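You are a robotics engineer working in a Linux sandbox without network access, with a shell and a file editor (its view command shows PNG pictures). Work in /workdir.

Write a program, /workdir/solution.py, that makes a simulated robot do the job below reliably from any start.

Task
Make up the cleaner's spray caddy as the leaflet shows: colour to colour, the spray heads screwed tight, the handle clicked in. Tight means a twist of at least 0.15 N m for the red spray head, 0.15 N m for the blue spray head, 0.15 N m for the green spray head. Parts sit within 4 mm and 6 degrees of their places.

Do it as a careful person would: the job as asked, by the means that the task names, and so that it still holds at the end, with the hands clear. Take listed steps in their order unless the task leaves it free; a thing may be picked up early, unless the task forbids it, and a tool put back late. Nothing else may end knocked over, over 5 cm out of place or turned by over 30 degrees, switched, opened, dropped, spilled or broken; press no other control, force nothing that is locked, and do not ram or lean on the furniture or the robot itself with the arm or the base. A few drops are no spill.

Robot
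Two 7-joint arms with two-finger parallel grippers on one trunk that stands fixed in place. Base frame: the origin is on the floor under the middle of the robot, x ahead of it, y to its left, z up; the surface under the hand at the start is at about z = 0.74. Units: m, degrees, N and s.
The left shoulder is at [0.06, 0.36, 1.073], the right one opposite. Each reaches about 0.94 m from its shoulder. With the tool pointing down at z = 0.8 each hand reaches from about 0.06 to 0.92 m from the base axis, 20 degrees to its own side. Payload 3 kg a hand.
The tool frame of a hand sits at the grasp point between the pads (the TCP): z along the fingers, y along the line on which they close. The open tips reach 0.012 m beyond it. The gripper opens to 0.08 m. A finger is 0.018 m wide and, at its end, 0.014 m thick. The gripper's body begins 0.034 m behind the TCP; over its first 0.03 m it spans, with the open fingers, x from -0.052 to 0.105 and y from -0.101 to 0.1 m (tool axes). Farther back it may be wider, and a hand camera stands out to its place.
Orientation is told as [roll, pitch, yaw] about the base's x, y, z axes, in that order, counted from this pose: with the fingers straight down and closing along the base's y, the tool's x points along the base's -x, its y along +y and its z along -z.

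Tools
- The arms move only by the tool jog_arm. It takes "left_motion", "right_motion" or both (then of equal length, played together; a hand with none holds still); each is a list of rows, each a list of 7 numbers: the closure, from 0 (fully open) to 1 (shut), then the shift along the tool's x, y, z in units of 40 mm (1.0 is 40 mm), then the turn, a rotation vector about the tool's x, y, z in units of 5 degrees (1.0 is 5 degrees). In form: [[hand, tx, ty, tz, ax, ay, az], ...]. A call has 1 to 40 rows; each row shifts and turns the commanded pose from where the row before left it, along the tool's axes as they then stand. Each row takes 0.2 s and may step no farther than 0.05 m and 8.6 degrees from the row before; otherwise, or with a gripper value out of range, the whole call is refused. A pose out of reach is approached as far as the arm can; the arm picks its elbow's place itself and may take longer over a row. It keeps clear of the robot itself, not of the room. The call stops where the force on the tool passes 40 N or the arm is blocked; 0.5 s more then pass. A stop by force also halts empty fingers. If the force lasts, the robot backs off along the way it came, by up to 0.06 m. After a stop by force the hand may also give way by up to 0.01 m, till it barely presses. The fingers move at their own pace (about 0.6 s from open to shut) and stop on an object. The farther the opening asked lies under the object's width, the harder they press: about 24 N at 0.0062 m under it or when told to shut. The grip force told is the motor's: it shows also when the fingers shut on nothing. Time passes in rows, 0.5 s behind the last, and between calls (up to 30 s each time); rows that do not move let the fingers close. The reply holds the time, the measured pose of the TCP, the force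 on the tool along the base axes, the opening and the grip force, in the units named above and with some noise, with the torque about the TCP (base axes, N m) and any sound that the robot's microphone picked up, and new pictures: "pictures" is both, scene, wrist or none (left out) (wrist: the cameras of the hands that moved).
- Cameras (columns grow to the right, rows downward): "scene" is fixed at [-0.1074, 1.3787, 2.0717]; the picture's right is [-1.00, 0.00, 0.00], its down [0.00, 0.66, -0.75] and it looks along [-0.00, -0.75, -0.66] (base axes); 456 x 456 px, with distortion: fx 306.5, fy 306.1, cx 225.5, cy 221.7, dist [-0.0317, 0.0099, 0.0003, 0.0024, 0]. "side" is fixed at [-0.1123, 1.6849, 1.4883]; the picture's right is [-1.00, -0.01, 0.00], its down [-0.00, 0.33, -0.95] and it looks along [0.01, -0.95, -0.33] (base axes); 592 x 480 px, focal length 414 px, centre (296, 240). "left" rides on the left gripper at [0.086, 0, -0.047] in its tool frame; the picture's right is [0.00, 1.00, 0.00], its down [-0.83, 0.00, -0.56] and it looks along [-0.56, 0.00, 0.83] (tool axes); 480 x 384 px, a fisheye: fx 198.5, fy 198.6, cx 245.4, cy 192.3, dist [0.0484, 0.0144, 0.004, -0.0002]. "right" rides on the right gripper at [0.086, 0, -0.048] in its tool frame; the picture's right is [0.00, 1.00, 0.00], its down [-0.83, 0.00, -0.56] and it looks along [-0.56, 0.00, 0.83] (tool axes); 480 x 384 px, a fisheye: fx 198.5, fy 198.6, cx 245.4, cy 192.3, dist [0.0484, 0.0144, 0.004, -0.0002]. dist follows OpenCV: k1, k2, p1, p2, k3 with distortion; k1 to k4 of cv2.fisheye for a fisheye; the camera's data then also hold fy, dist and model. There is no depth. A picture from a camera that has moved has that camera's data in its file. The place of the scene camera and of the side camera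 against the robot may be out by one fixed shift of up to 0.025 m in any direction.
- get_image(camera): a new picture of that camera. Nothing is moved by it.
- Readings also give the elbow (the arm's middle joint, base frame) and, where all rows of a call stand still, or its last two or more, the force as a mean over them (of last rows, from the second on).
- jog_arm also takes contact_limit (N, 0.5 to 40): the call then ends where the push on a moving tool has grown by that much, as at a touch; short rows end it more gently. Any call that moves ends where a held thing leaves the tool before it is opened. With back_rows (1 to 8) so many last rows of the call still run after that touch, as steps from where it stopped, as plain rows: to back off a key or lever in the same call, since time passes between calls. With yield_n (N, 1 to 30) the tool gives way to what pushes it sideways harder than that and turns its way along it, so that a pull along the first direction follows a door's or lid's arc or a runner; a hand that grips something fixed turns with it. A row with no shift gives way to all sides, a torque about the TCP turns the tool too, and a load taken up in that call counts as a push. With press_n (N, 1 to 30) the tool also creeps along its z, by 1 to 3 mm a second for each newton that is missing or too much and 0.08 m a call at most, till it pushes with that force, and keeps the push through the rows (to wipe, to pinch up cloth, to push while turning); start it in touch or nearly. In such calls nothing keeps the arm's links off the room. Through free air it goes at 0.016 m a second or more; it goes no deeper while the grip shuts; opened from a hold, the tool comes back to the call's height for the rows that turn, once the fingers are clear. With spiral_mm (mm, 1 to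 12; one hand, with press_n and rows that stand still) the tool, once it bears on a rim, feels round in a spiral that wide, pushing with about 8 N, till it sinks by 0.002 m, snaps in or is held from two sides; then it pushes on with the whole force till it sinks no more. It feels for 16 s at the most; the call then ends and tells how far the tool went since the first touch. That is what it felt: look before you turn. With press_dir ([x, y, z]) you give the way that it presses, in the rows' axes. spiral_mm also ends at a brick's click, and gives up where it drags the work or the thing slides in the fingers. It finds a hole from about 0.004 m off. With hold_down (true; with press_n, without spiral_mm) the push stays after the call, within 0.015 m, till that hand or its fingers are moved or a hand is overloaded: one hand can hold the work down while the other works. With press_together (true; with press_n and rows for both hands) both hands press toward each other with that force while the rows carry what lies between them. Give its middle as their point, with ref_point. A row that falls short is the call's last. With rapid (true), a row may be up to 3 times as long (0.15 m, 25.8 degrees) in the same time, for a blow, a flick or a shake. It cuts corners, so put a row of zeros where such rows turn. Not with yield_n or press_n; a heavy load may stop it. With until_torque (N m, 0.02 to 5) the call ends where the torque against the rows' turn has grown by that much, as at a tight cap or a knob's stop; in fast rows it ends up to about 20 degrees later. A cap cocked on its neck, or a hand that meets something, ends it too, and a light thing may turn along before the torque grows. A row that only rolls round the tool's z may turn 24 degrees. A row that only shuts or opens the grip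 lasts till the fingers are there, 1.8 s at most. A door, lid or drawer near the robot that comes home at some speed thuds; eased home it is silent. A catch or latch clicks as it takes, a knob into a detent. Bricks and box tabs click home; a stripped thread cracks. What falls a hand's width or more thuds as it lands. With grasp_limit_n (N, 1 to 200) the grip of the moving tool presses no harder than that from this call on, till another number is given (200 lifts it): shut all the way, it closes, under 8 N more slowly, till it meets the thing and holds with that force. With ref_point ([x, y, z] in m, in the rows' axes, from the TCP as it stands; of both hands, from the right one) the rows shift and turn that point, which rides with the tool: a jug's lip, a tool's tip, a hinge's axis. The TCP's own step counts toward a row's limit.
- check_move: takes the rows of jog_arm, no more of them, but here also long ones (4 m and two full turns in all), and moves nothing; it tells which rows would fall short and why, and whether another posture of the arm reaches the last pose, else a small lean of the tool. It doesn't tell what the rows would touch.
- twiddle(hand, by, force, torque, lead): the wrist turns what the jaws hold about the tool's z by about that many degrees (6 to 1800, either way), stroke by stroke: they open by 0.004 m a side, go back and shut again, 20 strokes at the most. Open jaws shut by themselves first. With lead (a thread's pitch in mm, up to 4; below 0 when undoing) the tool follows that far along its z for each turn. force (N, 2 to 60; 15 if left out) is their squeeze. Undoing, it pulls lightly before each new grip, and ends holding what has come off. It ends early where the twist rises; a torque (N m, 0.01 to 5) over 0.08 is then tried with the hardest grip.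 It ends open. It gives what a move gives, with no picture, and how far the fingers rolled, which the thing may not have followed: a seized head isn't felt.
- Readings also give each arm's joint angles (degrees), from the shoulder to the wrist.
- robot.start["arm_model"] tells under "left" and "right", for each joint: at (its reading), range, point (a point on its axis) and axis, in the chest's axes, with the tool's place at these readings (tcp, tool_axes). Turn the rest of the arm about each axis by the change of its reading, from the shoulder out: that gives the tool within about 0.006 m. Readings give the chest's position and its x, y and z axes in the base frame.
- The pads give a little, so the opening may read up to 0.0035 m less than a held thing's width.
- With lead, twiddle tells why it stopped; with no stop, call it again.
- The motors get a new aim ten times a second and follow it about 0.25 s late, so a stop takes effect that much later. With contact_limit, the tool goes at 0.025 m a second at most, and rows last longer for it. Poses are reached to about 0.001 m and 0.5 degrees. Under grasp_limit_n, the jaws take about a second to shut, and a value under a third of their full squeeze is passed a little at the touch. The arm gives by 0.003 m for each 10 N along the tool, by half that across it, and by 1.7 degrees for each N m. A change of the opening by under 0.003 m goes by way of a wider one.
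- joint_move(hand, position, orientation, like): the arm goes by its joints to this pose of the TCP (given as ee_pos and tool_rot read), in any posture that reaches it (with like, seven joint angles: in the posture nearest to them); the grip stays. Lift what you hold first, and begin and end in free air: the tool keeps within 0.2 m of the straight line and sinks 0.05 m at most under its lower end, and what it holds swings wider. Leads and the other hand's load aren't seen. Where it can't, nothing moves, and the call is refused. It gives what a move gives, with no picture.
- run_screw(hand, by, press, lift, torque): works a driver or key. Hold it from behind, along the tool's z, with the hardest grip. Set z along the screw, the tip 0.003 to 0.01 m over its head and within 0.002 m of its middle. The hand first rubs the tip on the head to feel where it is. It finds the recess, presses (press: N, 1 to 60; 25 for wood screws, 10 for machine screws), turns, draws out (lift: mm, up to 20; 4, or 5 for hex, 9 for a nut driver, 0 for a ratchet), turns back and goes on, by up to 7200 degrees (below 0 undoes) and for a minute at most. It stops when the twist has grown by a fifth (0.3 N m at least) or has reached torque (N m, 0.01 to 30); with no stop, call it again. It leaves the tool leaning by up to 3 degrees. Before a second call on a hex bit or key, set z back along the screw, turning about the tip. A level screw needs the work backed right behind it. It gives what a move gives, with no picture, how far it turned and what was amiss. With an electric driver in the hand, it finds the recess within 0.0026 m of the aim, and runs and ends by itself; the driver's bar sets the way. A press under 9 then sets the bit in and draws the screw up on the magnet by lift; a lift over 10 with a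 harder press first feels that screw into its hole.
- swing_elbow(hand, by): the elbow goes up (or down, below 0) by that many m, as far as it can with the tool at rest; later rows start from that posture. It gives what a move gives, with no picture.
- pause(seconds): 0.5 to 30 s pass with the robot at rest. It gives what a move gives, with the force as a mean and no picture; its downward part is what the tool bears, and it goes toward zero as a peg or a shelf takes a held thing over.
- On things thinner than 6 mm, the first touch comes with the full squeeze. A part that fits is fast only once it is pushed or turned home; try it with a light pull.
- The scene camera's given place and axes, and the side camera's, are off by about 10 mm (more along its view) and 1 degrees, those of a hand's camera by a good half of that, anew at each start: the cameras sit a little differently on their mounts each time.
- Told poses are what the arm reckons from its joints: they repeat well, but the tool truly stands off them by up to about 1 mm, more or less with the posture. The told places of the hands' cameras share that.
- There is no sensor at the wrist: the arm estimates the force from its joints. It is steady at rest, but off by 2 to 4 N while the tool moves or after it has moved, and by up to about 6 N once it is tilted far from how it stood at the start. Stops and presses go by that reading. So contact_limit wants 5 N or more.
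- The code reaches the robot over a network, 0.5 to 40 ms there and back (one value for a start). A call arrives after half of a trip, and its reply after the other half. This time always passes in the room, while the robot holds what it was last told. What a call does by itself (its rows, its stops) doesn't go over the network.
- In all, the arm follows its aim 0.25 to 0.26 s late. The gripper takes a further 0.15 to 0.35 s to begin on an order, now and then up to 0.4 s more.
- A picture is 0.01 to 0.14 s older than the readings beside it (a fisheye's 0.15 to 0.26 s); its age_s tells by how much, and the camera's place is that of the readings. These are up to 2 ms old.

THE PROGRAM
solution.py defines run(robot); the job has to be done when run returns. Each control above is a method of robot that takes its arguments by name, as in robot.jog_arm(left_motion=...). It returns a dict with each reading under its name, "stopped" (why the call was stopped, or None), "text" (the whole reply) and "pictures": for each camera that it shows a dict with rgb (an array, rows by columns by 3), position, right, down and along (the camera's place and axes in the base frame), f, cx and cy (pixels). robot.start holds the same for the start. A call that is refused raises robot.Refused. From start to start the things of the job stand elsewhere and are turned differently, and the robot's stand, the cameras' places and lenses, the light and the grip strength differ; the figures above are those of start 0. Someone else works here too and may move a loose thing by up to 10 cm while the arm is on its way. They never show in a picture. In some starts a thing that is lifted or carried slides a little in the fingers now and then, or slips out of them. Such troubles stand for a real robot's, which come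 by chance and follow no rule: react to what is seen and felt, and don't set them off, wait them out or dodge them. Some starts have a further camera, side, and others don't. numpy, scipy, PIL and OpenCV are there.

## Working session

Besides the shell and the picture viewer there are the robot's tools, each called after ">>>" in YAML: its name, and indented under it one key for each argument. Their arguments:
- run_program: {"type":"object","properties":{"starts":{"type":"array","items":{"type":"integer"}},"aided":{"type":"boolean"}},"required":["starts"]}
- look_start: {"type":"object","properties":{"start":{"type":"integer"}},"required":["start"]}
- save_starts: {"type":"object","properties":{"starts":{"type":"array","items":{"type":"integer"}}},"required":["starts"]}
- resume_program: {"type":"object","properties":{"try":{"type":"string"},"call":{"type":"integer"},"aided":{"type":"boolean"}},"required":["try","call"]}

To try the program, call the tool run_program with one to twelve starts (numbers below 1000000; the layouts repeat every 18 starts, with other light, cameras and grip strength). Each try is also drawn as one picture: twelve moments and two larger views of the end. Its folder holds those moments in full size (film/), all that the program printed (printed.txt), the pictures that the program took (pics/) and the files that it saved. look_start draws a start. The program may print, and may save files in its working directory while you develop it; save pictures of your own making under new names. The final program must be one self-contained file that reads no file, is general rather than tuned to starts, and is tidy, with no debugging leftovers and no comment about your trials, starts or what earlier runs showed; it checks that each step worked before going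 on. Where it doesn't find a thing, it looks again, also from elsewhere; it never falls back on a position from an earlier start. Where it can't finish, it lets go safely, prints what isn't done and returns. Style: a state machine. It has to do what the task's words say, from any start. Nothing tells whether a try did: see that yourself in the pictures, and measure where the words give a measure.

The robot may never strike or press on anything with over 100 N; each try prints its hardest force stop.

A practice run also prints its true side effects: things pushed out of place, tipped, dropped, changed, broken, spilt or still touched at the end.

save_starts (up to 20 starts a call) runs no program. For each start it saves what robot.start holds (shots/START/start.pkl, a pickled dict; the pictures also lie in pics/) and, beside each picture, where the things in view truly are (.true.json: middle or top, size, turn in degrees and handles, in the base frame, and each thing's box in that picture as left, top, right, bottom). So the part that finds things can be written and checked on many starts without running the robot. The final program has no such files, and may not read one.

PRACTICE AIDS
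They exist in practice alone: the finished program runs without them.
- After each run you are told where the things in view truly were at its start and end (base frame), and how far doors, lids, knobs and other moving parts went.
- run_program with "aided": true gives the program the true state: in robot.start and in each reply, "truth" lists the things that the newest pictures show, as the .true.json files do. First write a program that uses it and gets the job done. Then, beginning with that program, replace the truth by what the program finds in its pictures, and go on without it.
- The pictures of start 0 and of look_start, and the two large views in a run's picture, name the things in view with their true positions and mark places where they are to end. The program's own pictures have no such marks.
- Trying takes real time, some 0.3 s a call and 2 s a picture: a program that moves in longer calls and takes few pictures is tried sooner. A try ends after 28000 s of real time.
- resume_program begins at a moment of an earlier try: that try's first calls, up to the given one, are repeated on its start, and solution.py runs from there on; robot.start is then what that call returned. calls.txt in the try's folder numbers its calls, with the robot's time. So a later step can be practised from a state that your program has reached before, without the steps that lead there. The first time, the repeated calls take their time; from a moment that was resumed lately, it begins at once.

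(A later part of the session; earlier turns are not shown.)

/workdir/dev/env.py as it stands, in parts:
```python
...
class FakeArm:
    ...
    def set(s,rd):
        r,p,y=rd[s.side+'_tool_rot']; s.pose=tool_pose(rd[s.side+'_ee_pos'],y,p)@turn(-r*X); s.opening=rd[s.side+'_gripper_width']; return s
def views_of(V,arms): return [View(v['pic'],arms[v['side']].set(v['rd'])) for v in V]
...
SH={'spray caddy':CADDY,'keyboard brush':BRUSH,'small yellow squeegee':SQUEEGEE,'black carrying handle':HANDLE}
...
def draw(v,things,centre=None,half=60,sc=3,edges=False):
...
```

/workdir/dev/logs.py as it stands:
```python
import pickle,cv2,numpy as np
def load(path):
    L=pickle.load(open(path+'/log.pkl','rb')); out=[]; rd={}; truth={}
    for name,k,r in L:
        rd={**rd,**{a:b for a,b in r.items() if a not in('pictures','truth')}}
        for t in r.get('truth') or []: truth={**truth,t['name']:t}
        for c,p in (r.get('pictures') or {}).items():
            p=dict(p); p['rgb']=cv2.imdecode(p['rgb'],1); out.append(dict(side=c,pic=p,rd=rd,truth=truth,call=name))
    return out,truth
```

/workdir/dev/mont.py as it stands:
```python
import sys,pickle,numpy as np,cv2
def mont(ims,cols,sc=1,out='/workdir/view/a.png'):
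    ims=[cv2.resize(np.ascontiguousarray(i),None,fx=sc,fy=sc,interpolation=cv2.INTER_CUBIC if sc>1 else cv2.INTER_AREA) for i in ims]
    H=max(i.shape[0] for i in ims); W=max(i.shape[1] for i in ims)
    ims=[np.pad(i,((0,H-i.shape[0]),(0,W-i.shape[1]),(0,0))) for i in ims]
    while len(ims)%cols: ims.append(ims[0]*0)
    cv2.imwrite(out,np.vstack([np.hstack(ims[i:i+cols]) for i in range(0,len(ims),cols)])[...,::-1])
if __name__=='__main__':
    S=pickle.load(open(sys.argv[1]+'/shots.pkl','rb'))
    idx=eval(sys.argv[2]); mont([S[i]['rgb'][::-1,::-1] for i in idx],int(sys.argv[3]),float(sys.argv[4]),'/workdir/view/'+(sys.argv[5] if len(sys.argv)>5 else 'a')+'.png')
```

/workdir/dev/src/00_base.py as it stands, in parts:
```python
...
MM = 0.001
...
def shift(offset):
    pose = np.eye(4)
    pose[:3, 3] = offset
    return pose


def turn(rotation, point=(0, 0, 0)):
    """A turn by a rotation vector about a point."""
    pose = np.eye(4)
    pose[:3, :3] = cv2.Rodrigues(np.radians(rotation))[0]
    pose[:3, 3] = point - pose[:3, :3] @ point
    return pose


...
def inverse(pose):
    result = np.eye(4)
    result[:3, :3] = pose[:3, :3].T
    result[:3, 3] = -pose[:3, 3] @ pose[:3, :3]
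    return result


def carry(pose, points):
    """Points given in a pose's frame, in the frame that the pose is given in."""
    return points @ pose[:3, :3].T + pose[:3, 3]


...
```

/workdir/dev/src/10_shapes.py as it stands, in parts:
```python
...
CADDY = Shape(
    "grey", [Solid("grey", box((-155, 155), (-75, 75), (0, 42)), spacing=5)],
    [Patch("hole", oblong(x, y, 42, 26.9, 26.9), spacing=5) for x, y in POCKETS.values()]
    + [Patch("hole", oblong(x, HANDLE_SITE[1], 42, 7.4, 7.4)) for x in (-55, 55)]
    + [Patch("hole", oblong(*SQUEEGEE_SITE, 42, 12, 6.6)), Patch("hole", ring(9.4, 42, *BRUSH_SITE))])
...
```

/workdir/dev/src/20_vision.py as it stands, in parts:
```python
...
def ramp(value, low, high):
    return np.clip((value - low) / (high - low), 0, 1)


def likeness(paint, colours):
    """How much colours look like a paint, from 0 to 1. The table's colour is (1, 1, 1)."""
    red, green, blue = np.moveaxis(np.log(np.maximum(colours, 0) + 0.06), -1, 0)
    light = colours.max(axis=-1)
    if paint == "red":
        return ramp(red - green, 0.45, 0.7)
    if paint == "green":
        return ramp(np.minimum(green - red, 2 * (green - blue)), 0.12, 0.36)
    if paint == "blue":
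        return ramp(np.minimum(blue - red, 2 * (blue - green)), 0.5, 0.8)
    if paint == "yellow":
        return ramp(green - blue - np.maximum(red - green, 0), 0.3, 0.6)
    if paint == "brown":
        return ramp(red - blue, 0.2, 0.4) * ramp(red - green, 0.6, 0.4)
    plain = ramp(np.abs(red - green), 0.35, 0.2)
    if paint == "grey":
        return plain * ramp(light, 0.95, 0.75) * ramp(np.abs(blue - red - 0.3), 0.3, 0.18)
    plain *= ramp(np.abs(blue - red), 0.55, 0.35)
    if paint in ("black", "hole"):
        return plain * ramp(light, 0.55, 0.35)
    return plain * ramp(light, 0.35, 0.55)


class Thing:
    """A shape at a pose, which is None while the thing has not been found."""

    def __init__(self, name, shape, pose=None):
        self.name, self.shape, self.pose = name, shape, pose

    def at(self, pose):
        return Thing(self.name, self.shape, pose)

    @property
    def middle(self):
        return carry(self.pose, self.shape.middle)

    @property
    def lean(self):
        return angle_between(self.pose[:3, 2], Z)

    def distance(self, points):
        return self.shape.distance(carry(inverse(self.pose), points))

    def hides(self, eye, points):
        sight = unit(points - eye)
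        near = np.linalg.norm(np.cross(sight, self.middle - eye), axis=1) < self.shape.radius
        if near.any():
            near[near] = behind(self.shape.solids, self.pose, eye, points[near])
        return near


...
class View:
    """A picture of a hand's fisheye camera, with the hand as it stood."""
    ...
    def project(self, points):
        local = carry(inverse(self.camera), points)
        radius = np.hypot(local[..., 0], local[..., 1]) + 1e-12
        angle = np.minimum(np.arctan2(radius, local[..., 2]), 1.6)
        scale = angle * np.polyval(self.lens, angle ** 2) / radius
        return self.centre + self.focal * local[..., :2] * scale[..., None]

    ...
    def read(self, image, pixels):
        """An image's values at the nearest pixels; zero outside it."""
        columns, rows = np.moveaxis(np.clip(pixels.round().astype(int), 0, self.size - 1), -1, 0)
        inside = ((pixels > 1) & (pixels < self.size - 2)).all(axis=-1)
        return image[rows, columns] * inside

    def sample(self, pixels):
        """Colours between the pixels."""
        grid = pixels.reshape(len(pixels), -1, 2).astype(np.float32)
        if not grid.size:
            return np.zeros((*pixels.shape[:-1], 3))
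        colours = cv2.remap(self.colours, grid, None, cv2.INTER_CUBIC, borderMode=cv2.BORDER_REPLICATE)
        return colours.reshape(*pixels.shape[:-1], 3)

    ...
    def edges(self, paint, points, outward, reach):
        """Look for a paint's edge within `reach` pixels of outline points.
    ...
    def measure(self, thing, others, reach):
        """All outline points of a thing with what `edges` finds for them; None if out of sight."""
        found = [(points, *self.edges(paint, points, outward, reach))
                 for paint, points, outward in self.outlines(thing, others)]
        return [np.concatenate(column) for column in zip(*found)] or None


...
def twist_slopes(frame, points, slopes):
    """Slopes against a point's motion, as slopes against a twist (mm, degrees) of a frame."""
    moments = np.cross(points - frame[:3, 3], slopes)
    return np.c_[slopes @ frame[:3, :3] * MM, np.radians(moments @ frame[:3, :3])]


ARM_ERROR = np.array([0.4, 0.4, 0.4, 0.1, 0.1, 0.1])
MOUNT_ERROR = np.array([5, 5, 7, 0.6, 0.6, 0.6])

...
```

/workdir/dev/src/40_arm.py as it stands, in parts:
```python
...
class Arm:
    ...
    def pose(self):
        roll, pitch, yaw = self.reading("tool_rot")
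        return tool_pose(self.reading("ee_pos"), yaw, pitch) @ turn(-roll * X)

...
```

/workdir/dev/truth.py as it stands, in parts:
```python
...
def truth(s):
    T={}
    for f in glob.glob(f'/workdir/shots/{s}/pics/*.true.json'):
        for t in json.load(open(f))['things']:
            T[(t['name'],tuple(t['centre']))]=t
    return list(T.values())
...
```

View /workdir/view/a.png

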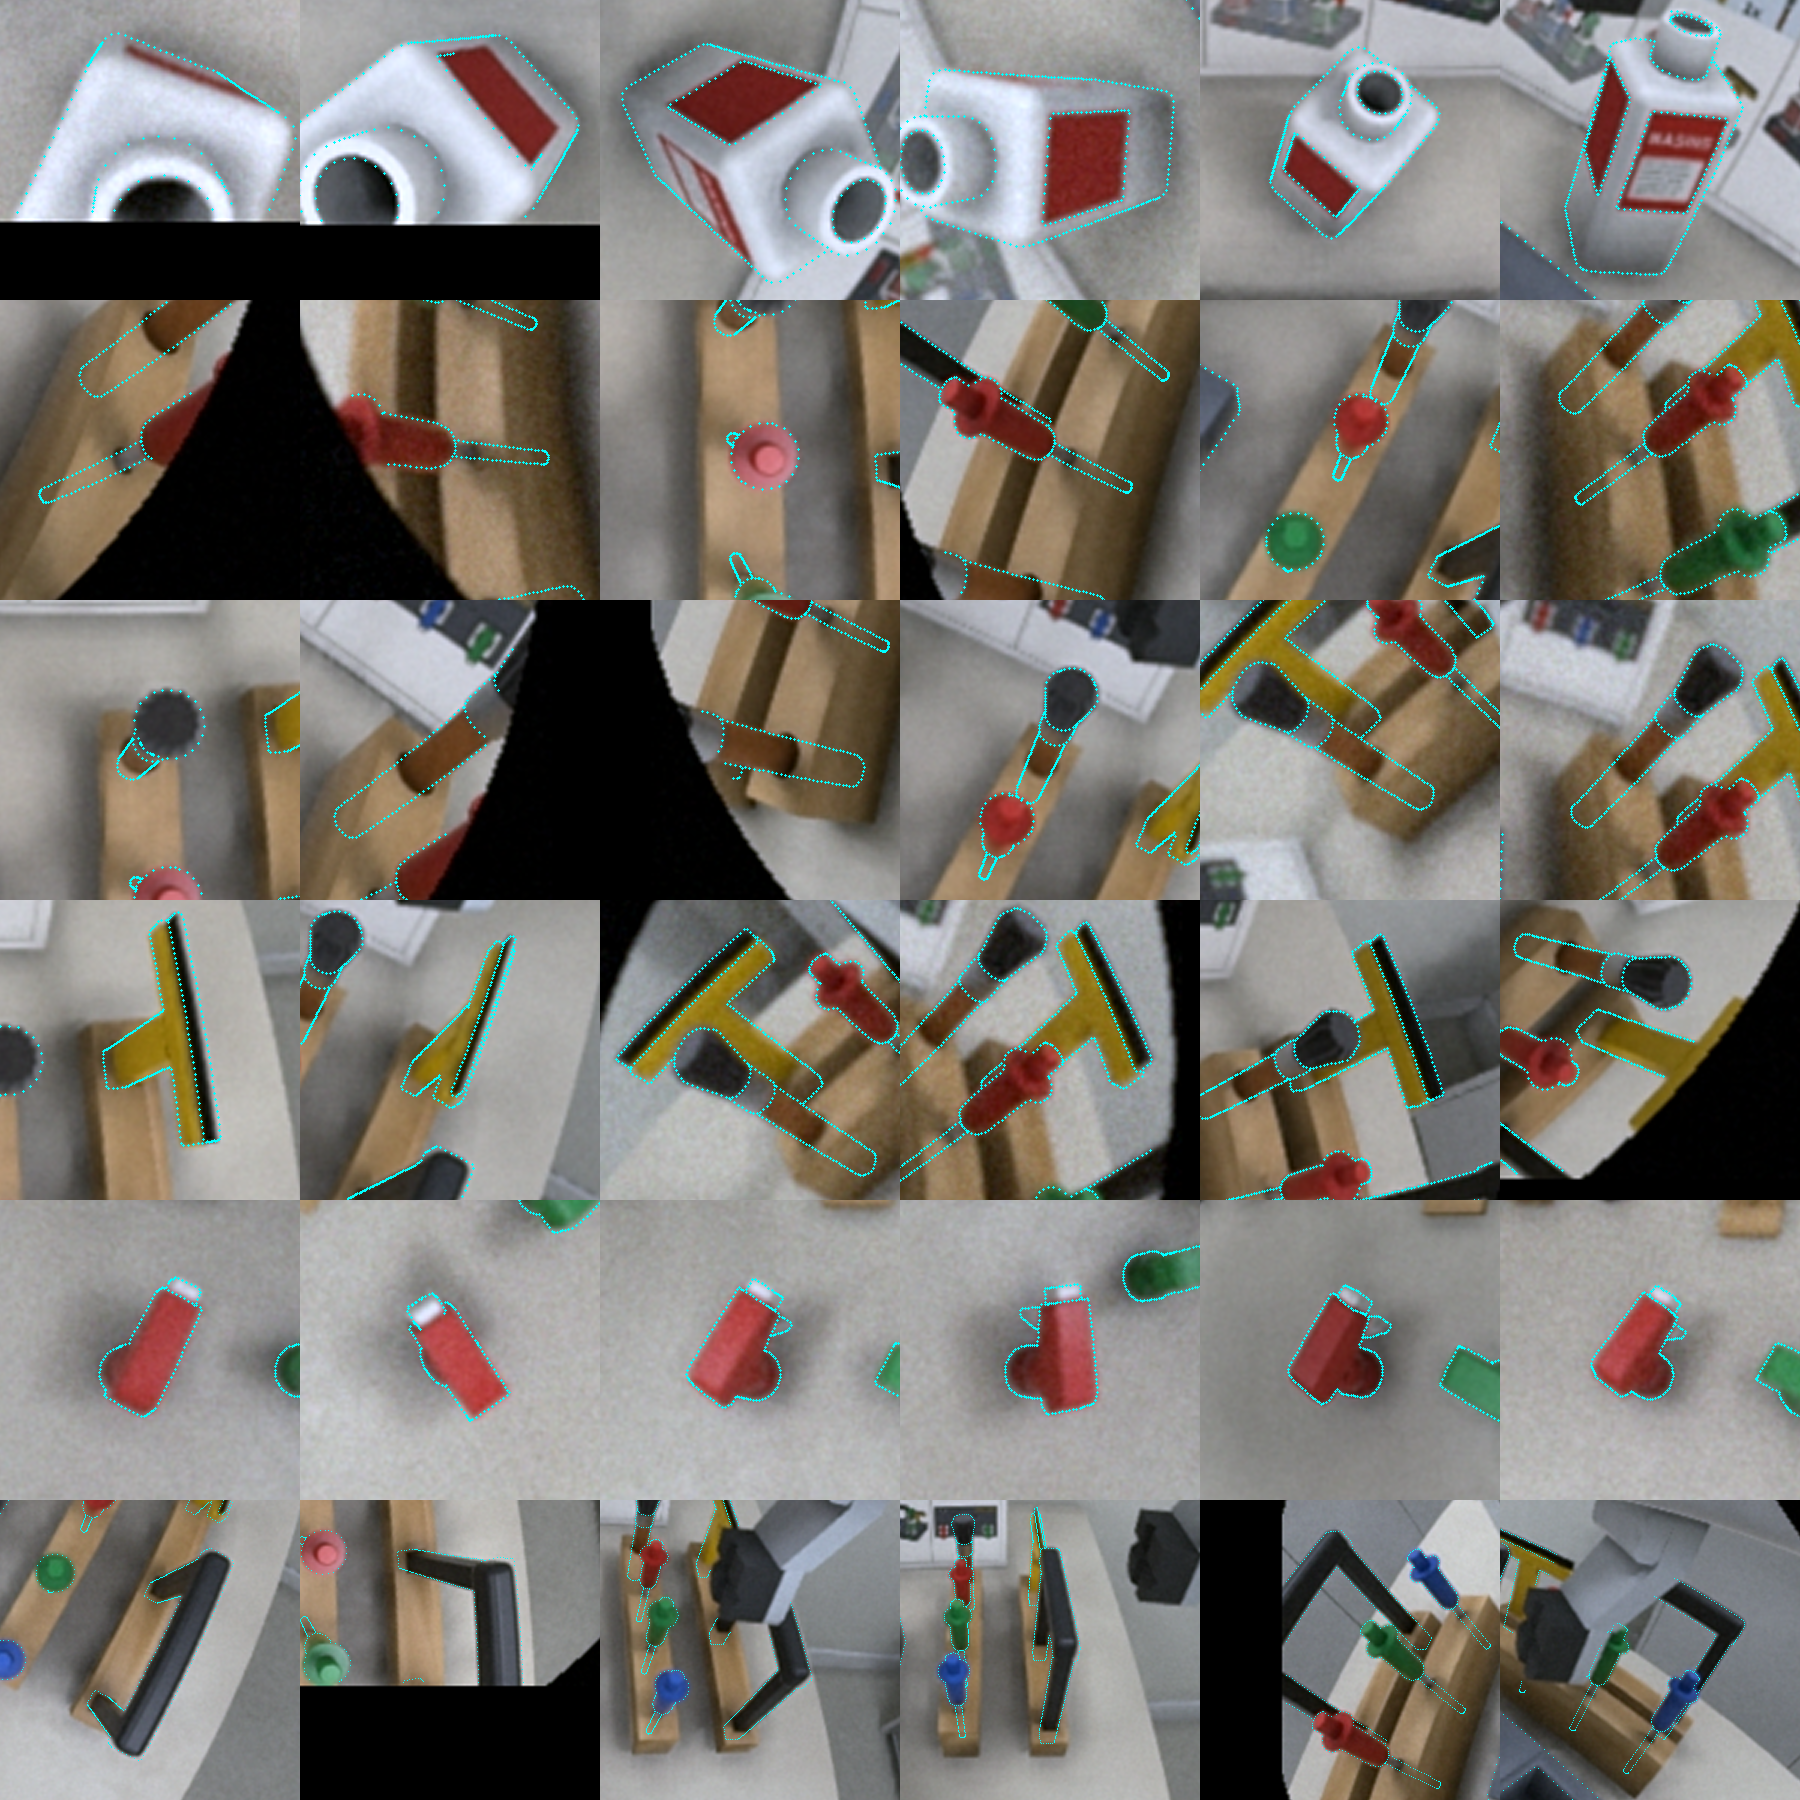

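```bash
cd /workdir && python3 - <<'E'
import re
p='dev/src/20_vision.py'; s=open(p).read()
a=s.index('    if paint == "red":'); b=s.index('class Thing')
s=s[:a]+'''    if paint == "red":
        return ramp(red - green + 0.6 * (blue - green) * (blue < green), 0.2, 0.45)
    if paint == "green":
        return ramp(np.minimum(green - red, 2 * (green - blue)), 0.1, 0.32)
    if paint == "blue":
        return ramp(np.minimum(blue - red, 2 * (blue - green)), 0.33, 0.6)
    if paint == "yellow":
        return ramp(green - blue - np.abs(red - green), 0.35, 0.65) * ramp(light, 0.35, 0.55)
    if paint == "brown":
        return ramp(red - blue, 0.55, 0.85) * ramp(np.abs(red - green - 0.42), 0.25, 0.15)
    plain = ramp(np.abs(red - green), 0.3, 0.15)
    if paint == "grey":
        return plain * ramp(light, 0.95, 0.8) * ramp(np.abs(blue - red - 0.22), 0.19, 0.11)
    plain *= ramp(np.abs(blue - red), 0.5, 0.3)
    if paint in ("black", "hole"):
        return plain * ramp(light, 0.55, 0.38)
    return plain * ramp(light, 0.35, 0.55)


'''+s[b:]
s=s.replace("[5, 5, 7, 0.6","[5, 5, 9, 0.6")
open(p,'w').write(s)
E
python3 - <<'E'
import pickle
from collections import Counter
for r in ('004_start10','005_start28','006_start0','011_start0'):
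    S=pickle.load(open(f'/workdir/runs/{r}/shots.pkl','rb')); print(r,[(i,s['cam'][0],s['tag']) for i,s in enumerate(S)]); 
print({k:v for k,v in S[0].items() if k not in('rgb','truth')}, str(S[0]['truth'])[:300])
E
```

```text
004_start10 [(0, 'l', 'caddy'), (1, 'l', 'caddy'), (2, 'l', 'caddy'), (3, 'l', 'caddy'), (4, 'l', 'caddy'), (5, 'l', 'caddy'), (6, 'l', 'caddy'), (7, 'l', 'caddy'), (8, 'l', 'caddy'), (9, 'l', 'head'), (10, 'l', 'head'), (11, 'l', 'head'), (12, 'l', 'head'), (13, 'l', 'head'), (14, 'l', 'head'), (15, 'l', 'head'), (16, 'l', 'head'), (17, 'l', 'head'), (18, 'l', 'head'), (19, 'l', 'head'), (20, 'l', 'head'), (21, 'l', 'bottle'), (22, 'l', 'bottle'), (23, 'l', 'bottle'), (24, 'l', 'bottle'), (25, 'r', 'caddy'), (26, 'r', 'caddy'), (27, 'r', 'caddy'), (28, 'r', 'caddy'), (29, 'r', 'caddy'), (30, 'r', 'caddy'), (31, 'r', 'rack'), (32, 'r', 'rack'), (33, 'r', 'rack'), (34, 'r', 'rack'), (35, 'r', 'racktop'), (36, 'r', 'rack2'), (37, 'r', 'rack2')]
005_start28 [(0, 'r', 'caddy0'), (1, 'r', 'caddy'), (2, 'r', 'caddy0'), (3, 'r', 'caddy'), (4, 'r', 'caddy0'), (5, 'r', 'caddy'), (6, 'r', 'caddy0'), (7, 'r', 'caddy'), (8, 'r', 'caddy0'), (9, 'r', 'caddy'), (10, 'l', 'pre'), (11, 'l', 'at'), (12, 'l', 'grip'), (13, 'l', 'lift'), (14, 'r', 'far'), (15, 'r', 'far'), (16, 'r', 'far'), (17, 'r', 'near'), (18, 'r', 'near'), (19, 'r', 'near'), (20, 'r', 'far')]
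006_start0 [(0, 'l', 'pre'), (1, 'l', 'lifted'), (2, 'l', 'above'), (3, 'l', 'done'), (4, 'l', 'pre'), (5, 'l', 'lifted'), (6, 'l', 'above'), (7, 'l', 'done'), (8, 'l', 'pre'), (9, 'l', 'lifted'), (10, 'l', 'above'), (11, 'l', 'done'), (12, 'r', 'pre'), (13, 'r', 'lifted'), (14, 'r', 'above'), (15, 'r', 'done'), (16, 'r', 'pre'), (17, 'r', 'lifted'), (18, 'r', 'above'), (19, 'r', 'done'), (20, 'r', 'pre'), (21, 'r', 'lifted'), (22, 'r', 'above'), (23, 'r', 'done')]
011_start0 [(0, 'l', 'above'), (1, 'l', 'down'), (2, 'l', 'down'), (3, 'l', 'free'), (4, 'l', 'free'), (5, 'l', 'free'), (6, 'l', 'free'), (7, 'l', 'free'), (8, 'l', 'free'), (9, 'l', 'above'), (10, 'l', 'down'), (11, 'l', 'down'), (12, 'l', 'free'), (13, 'l', 'free'), (14, 'l', 'free'), (15, 'l', 'free'), (16, 'l', 'free'), (17, 'l', 'free'), (18, 'r', 'pre'), (19, 'r', 'lifted'), (20, 'r', 'above'), (21, 'r', 'in'), (22, 'r', 'in'), (23, 'r', 'in'), (24, 'r', 'in'), (25, 'r', 'done'), (26, 'r', 'pre'), (27, 'r', 'lifted'), (28, 'r', 'above'), (29, 'r', 'in'), (30, 'r', 'done'), (31, 'r', 'pre'), (32, 'r', 'lifted'), (33, 'r', 'above'), (34, 'r', 'in'), (35, 'r', 'done')]
{'position': array([ 0.6058, -0.1587,  1.0024]), 'right': array([-1.0e+00,  2.8e-03, -9.0e-04]), 'down': array([0.0018, 0.8259, 0.5639]), 'along': array([ 0.0024,  0.5639, -0.8259]), 'f': 198.5, 'cx': 245.4, 'cy': 192.3, 'fy': 198.6, 'dist': array([ 0.0484,  0.0144,  0.004 , -0.0002]), 'model': 'fisheye', 'age_s': 0.197, 'tag': 'above', 'cam': 'left', 'pose': (array([ 0.6058, -0.0721,  0.9559]), array([[-0.00349065, -0.99999237,  0.00175141],
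       [-0.99999238,  0.00349369,  0.00173922],
       [-0.00174533, -0.00174533, -0.99999695]])), 'width': 0.0237} [{'name': 'spray caddy', 'centre': [0.597, -0.112, 0.761], 'size': [0.31, 0.15, 0.042], 'yaw': 167.0, 'tilt': 0, 'foot_top_z': [0.74, 0.782]}, {'name': 'red label bottle', 'centre': [0.713, -0.097, 0.812], 'size': [0.052, 0.052, 0.133], 'yaw': -103.0, 'tilt': 0, 'foot_top_z': [0.746, 0.879]}, {'name
```

```bash
cd /workdir && cat >> dev/env.py <<'E'
def old_views(run,arms):
    S=pickle.load(open(f'/workdir/runs/{run}/shots.pkl','rb')); out=[]
    for p in S:
        a=arms[p['cam']]
        if 'pose' in p: a.pose=shift(p['pose'][0]); a.pose[:3,:3]=p['pose'][1]
        a.opening=p.get('width',.08); v=View(p,a); v.tag=p['tag']; v.truth={t['name']:t for t in p.get('truth') or []}; out.append(v)
    return out
def scene(s):
    V,T=logs.load(f'/workdir/runs/012_start{s}'); arms={k:FakeArm(k) for k in('left','right')}
    for k,m in pickle.load(open(f'/workdir/runs/012_start{s}/mount.pkl','rb')).items(): arms[k].mount=m
    return views_of(V,arms),T
E
cat > dev/t3.py <<'E'
from env import *
arms={k:FakeArm(k) for k in('left','right')}
vs=old_views('004_start10',arms)
c=Thing('c',CADDY,shift([.625,-.024,.74])@turn(177*Z))
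print(fit(c,[v for i,v in enumerate(vs) if v.tag=='caddy' and i not in(2,3)],[20,20,2,0,0,10],(),(10,6,4,3,2,2),arms=list(arms.values())))
vs=old_views('004_start10',arms)
for i in range(9,25): print(i,[(n,t['centre'],t['yaw'],t['tilt']) for n,t in vs[i].truth.items() if 'head' in n and np.linalg.norm(vs[i].project(np.array(t['centre']))-[245,170])<70])
mont([draw(v,[],None,sc=1) for v in vs[9:25]],4)
E
python3 dev/t3.py
```

```text
0.9217887725975261
9 [('green spray head', [0.641, 0.411, 0.769], -49.0, 0)]
10 [('green spray head', [0.641, 0.411, 0.769], -49.0, 0)]
11 []
12 [('green spray head', [0.703, 0.453, 0.769], 126.0, 180)]
13 [('green spray head', [0.703, 0.453, 0.769], 126.0, 180)]
14 [('green spray head', [0.703, 0.453, 0.769], 126.0, 180)]
15 [('green spray head', [0.703, 0.453, 0.769], 126.0, 180)]
16 []
17 []
18 []
19 [('green spray head', [0.703, 0.453, 0.769], 126.0, 180)]
20 [('green spray head', [0.703, 0.453, 0.769], 126.0, 180)]
21 []
22 [('red spray head', [0.514, 0.143, 0.769], -106.0, 0)]
23 [('red spray head', [0.514, 0.143, 0.769], -106.0, 0)]
24 [('red spray head', [0.514, 0.143, 0.769], -106.0, 0)]
```

View /workdir/view/a.png

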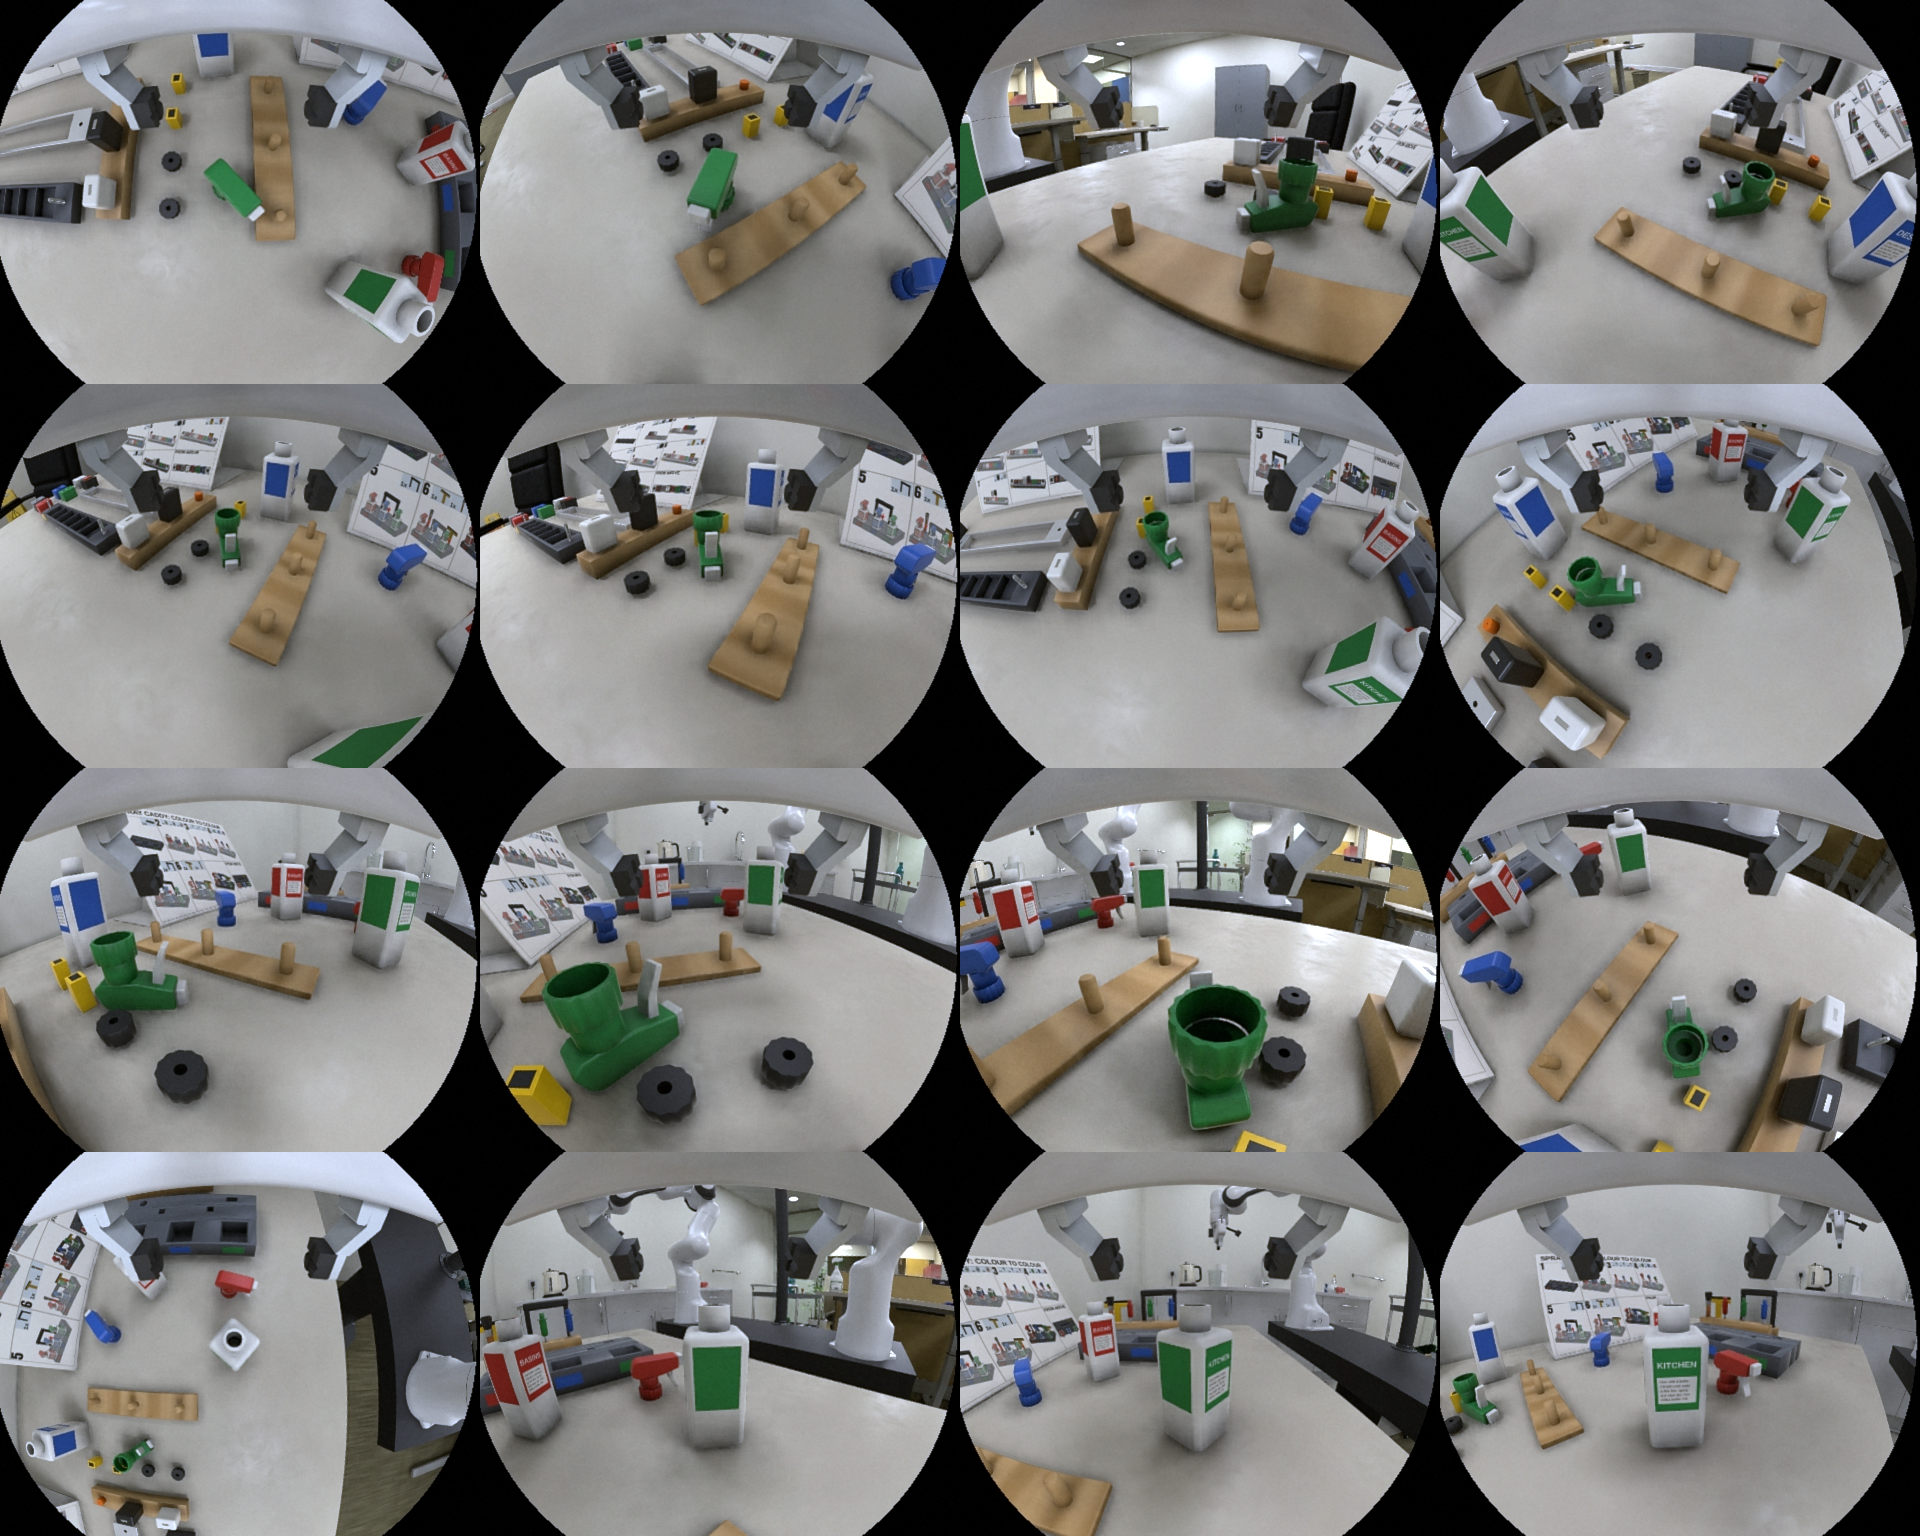

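```bash
cd /workdir && cat > dev/shapefit.py <<'E'
from env import *
def refine(make,p0,sets,iters=4,sig=1.0):
    """sets: list of (thing, views, freedom, others, arg); finite differences on the support function."""
    p=np.array(p0,float)
    for it in range(iters):
        rows=[];offs=[];ws=[]
        for t,vs,fr,oth,arg in sets:
            t.shape=make(p,arg); fit(t,vs,fr,oth,(3,2,2))
        var=[make(p+.3*e,sets[0][4]) for e in np.eye(len(p))]
        H=np.eye(len(p))/sig**2; g=-(p-p0)/sig**2; allo=[]
        for t,vs,fr,oth,arg in sets:
            J=[];o=[];w=[]
            for v in vs:
                m=v.measure(t,oth,2)
                if not m: continue
                pts,off,mer,sl=m; eye=carry(inverse(t.pose),v.eye); loc=carry(inverse(t.pose),pts); n=sl@t.pose[:3,:3]
                pieces=t.shape.solids+t.shape.patches
                which=np.argmin([cKDTree(q.edges[:,0]).query(loc)[0] for q in pieces],0)
                def sup(sh): 
                    ps=sh.solids+sh.patches; r=np.zeros(len(loc))
                    for k in set(which): r[which==k]=(n[which==k]@ps[k].corners.T).max(1)
                    return r
                s0=sup(t.shape)
                J.append(np.c_[np.array([(sup(s)-s0)/.3 for s in var]).T,twist_slopes(shift(t.middle),pts,sl)]); o.append(off); w.append(mer/(1+(off/1.0)**2)**2/np.maximum(1,np.linalg.norm(sl,axis=1)/1500)**2)
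            if not J: continue
            J=np.vstack(J);o=np.concatenate(o);w=np.concatenate(w); A=J.T*w@J; b=J.T*w@o; k=len(p); A[k:,k:]+=np.diag(np.clip(fr,1e-3,None)**-2.)
            K=A[:k,k:]@np.linalg.inv(A[k:,k:]); H+=(A[:k,:k]-K@A[k:,:k])*.1; g+=(b[:k]-K@b[k:])*.1; allo.append(o[w>.05])
        p+=np.clip(np.linalg.solve(H,g),-1,1); print(np.round(p,1).tolist(),np.median(abs(np.concatenate(allo))).round(3))
    return p
E
cat > dev/t3.py <<'E'
from shapefit import *
arms={k:FakeArm(k) for k in('left','right')}
vs=old_views('004_start10',arms)
c=Thing('c',CADDY,shift([.625,-.024,.74])@turn(177*Z))
fit(c,[v for i,v in enumerate(vs) if v.tag=='caddy' and i not in(2,3)],[20,20,2,0,0,10],(),(10,6,4,3,2,2),arms=list(arms.values()))
vs=old_views('004_start10',arms); hv=vs[11:21]
sh=SH['green spray head']; best=(0,)
for y in (36,216,-36,144):
    t=Thing('h',sh,shift([.703,.453,.74])@turn(y*Z)@sh.rests[3]); s=fit(t,hv,[9,9,2,0,0,10]); print(y,s); best=max(best,(s,y,t))
t=best[2]
# orthophotos of the side planes and the outlines
ims=[draw(v,[t],t.middle,75,4) for v in (hv[0],hv[6],hv[7],hv[8])]
for v,y in((hv[0],1),(hv[6],-1),(hv[7],-1)):
    y=np.sign(carry(inverse(t.pose),v.eye)[1])*12
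    g=np.stack(np.broadcast_arrays(np.arange(-30,56,1/7)[None],y,np.arange(66,-10,-1/7)[:,None]),-1)*MM
    im=np.clip(v.sample(v.project(carry(t.pose,g)))*220,0,255).astype(np.uint8); im[42::70,:]//=2; im[:,::70]//=2; ims.append(im)
ims.append(draw(hv[9],[t],t.middle,50,6))
mont(ims,4,.8)
E
python3 dev/t3.py
```

```text
36 0.24625407166123778
216 0.6380145278450363
-36 0.0880999342537804
144 0.13933933933933934
```

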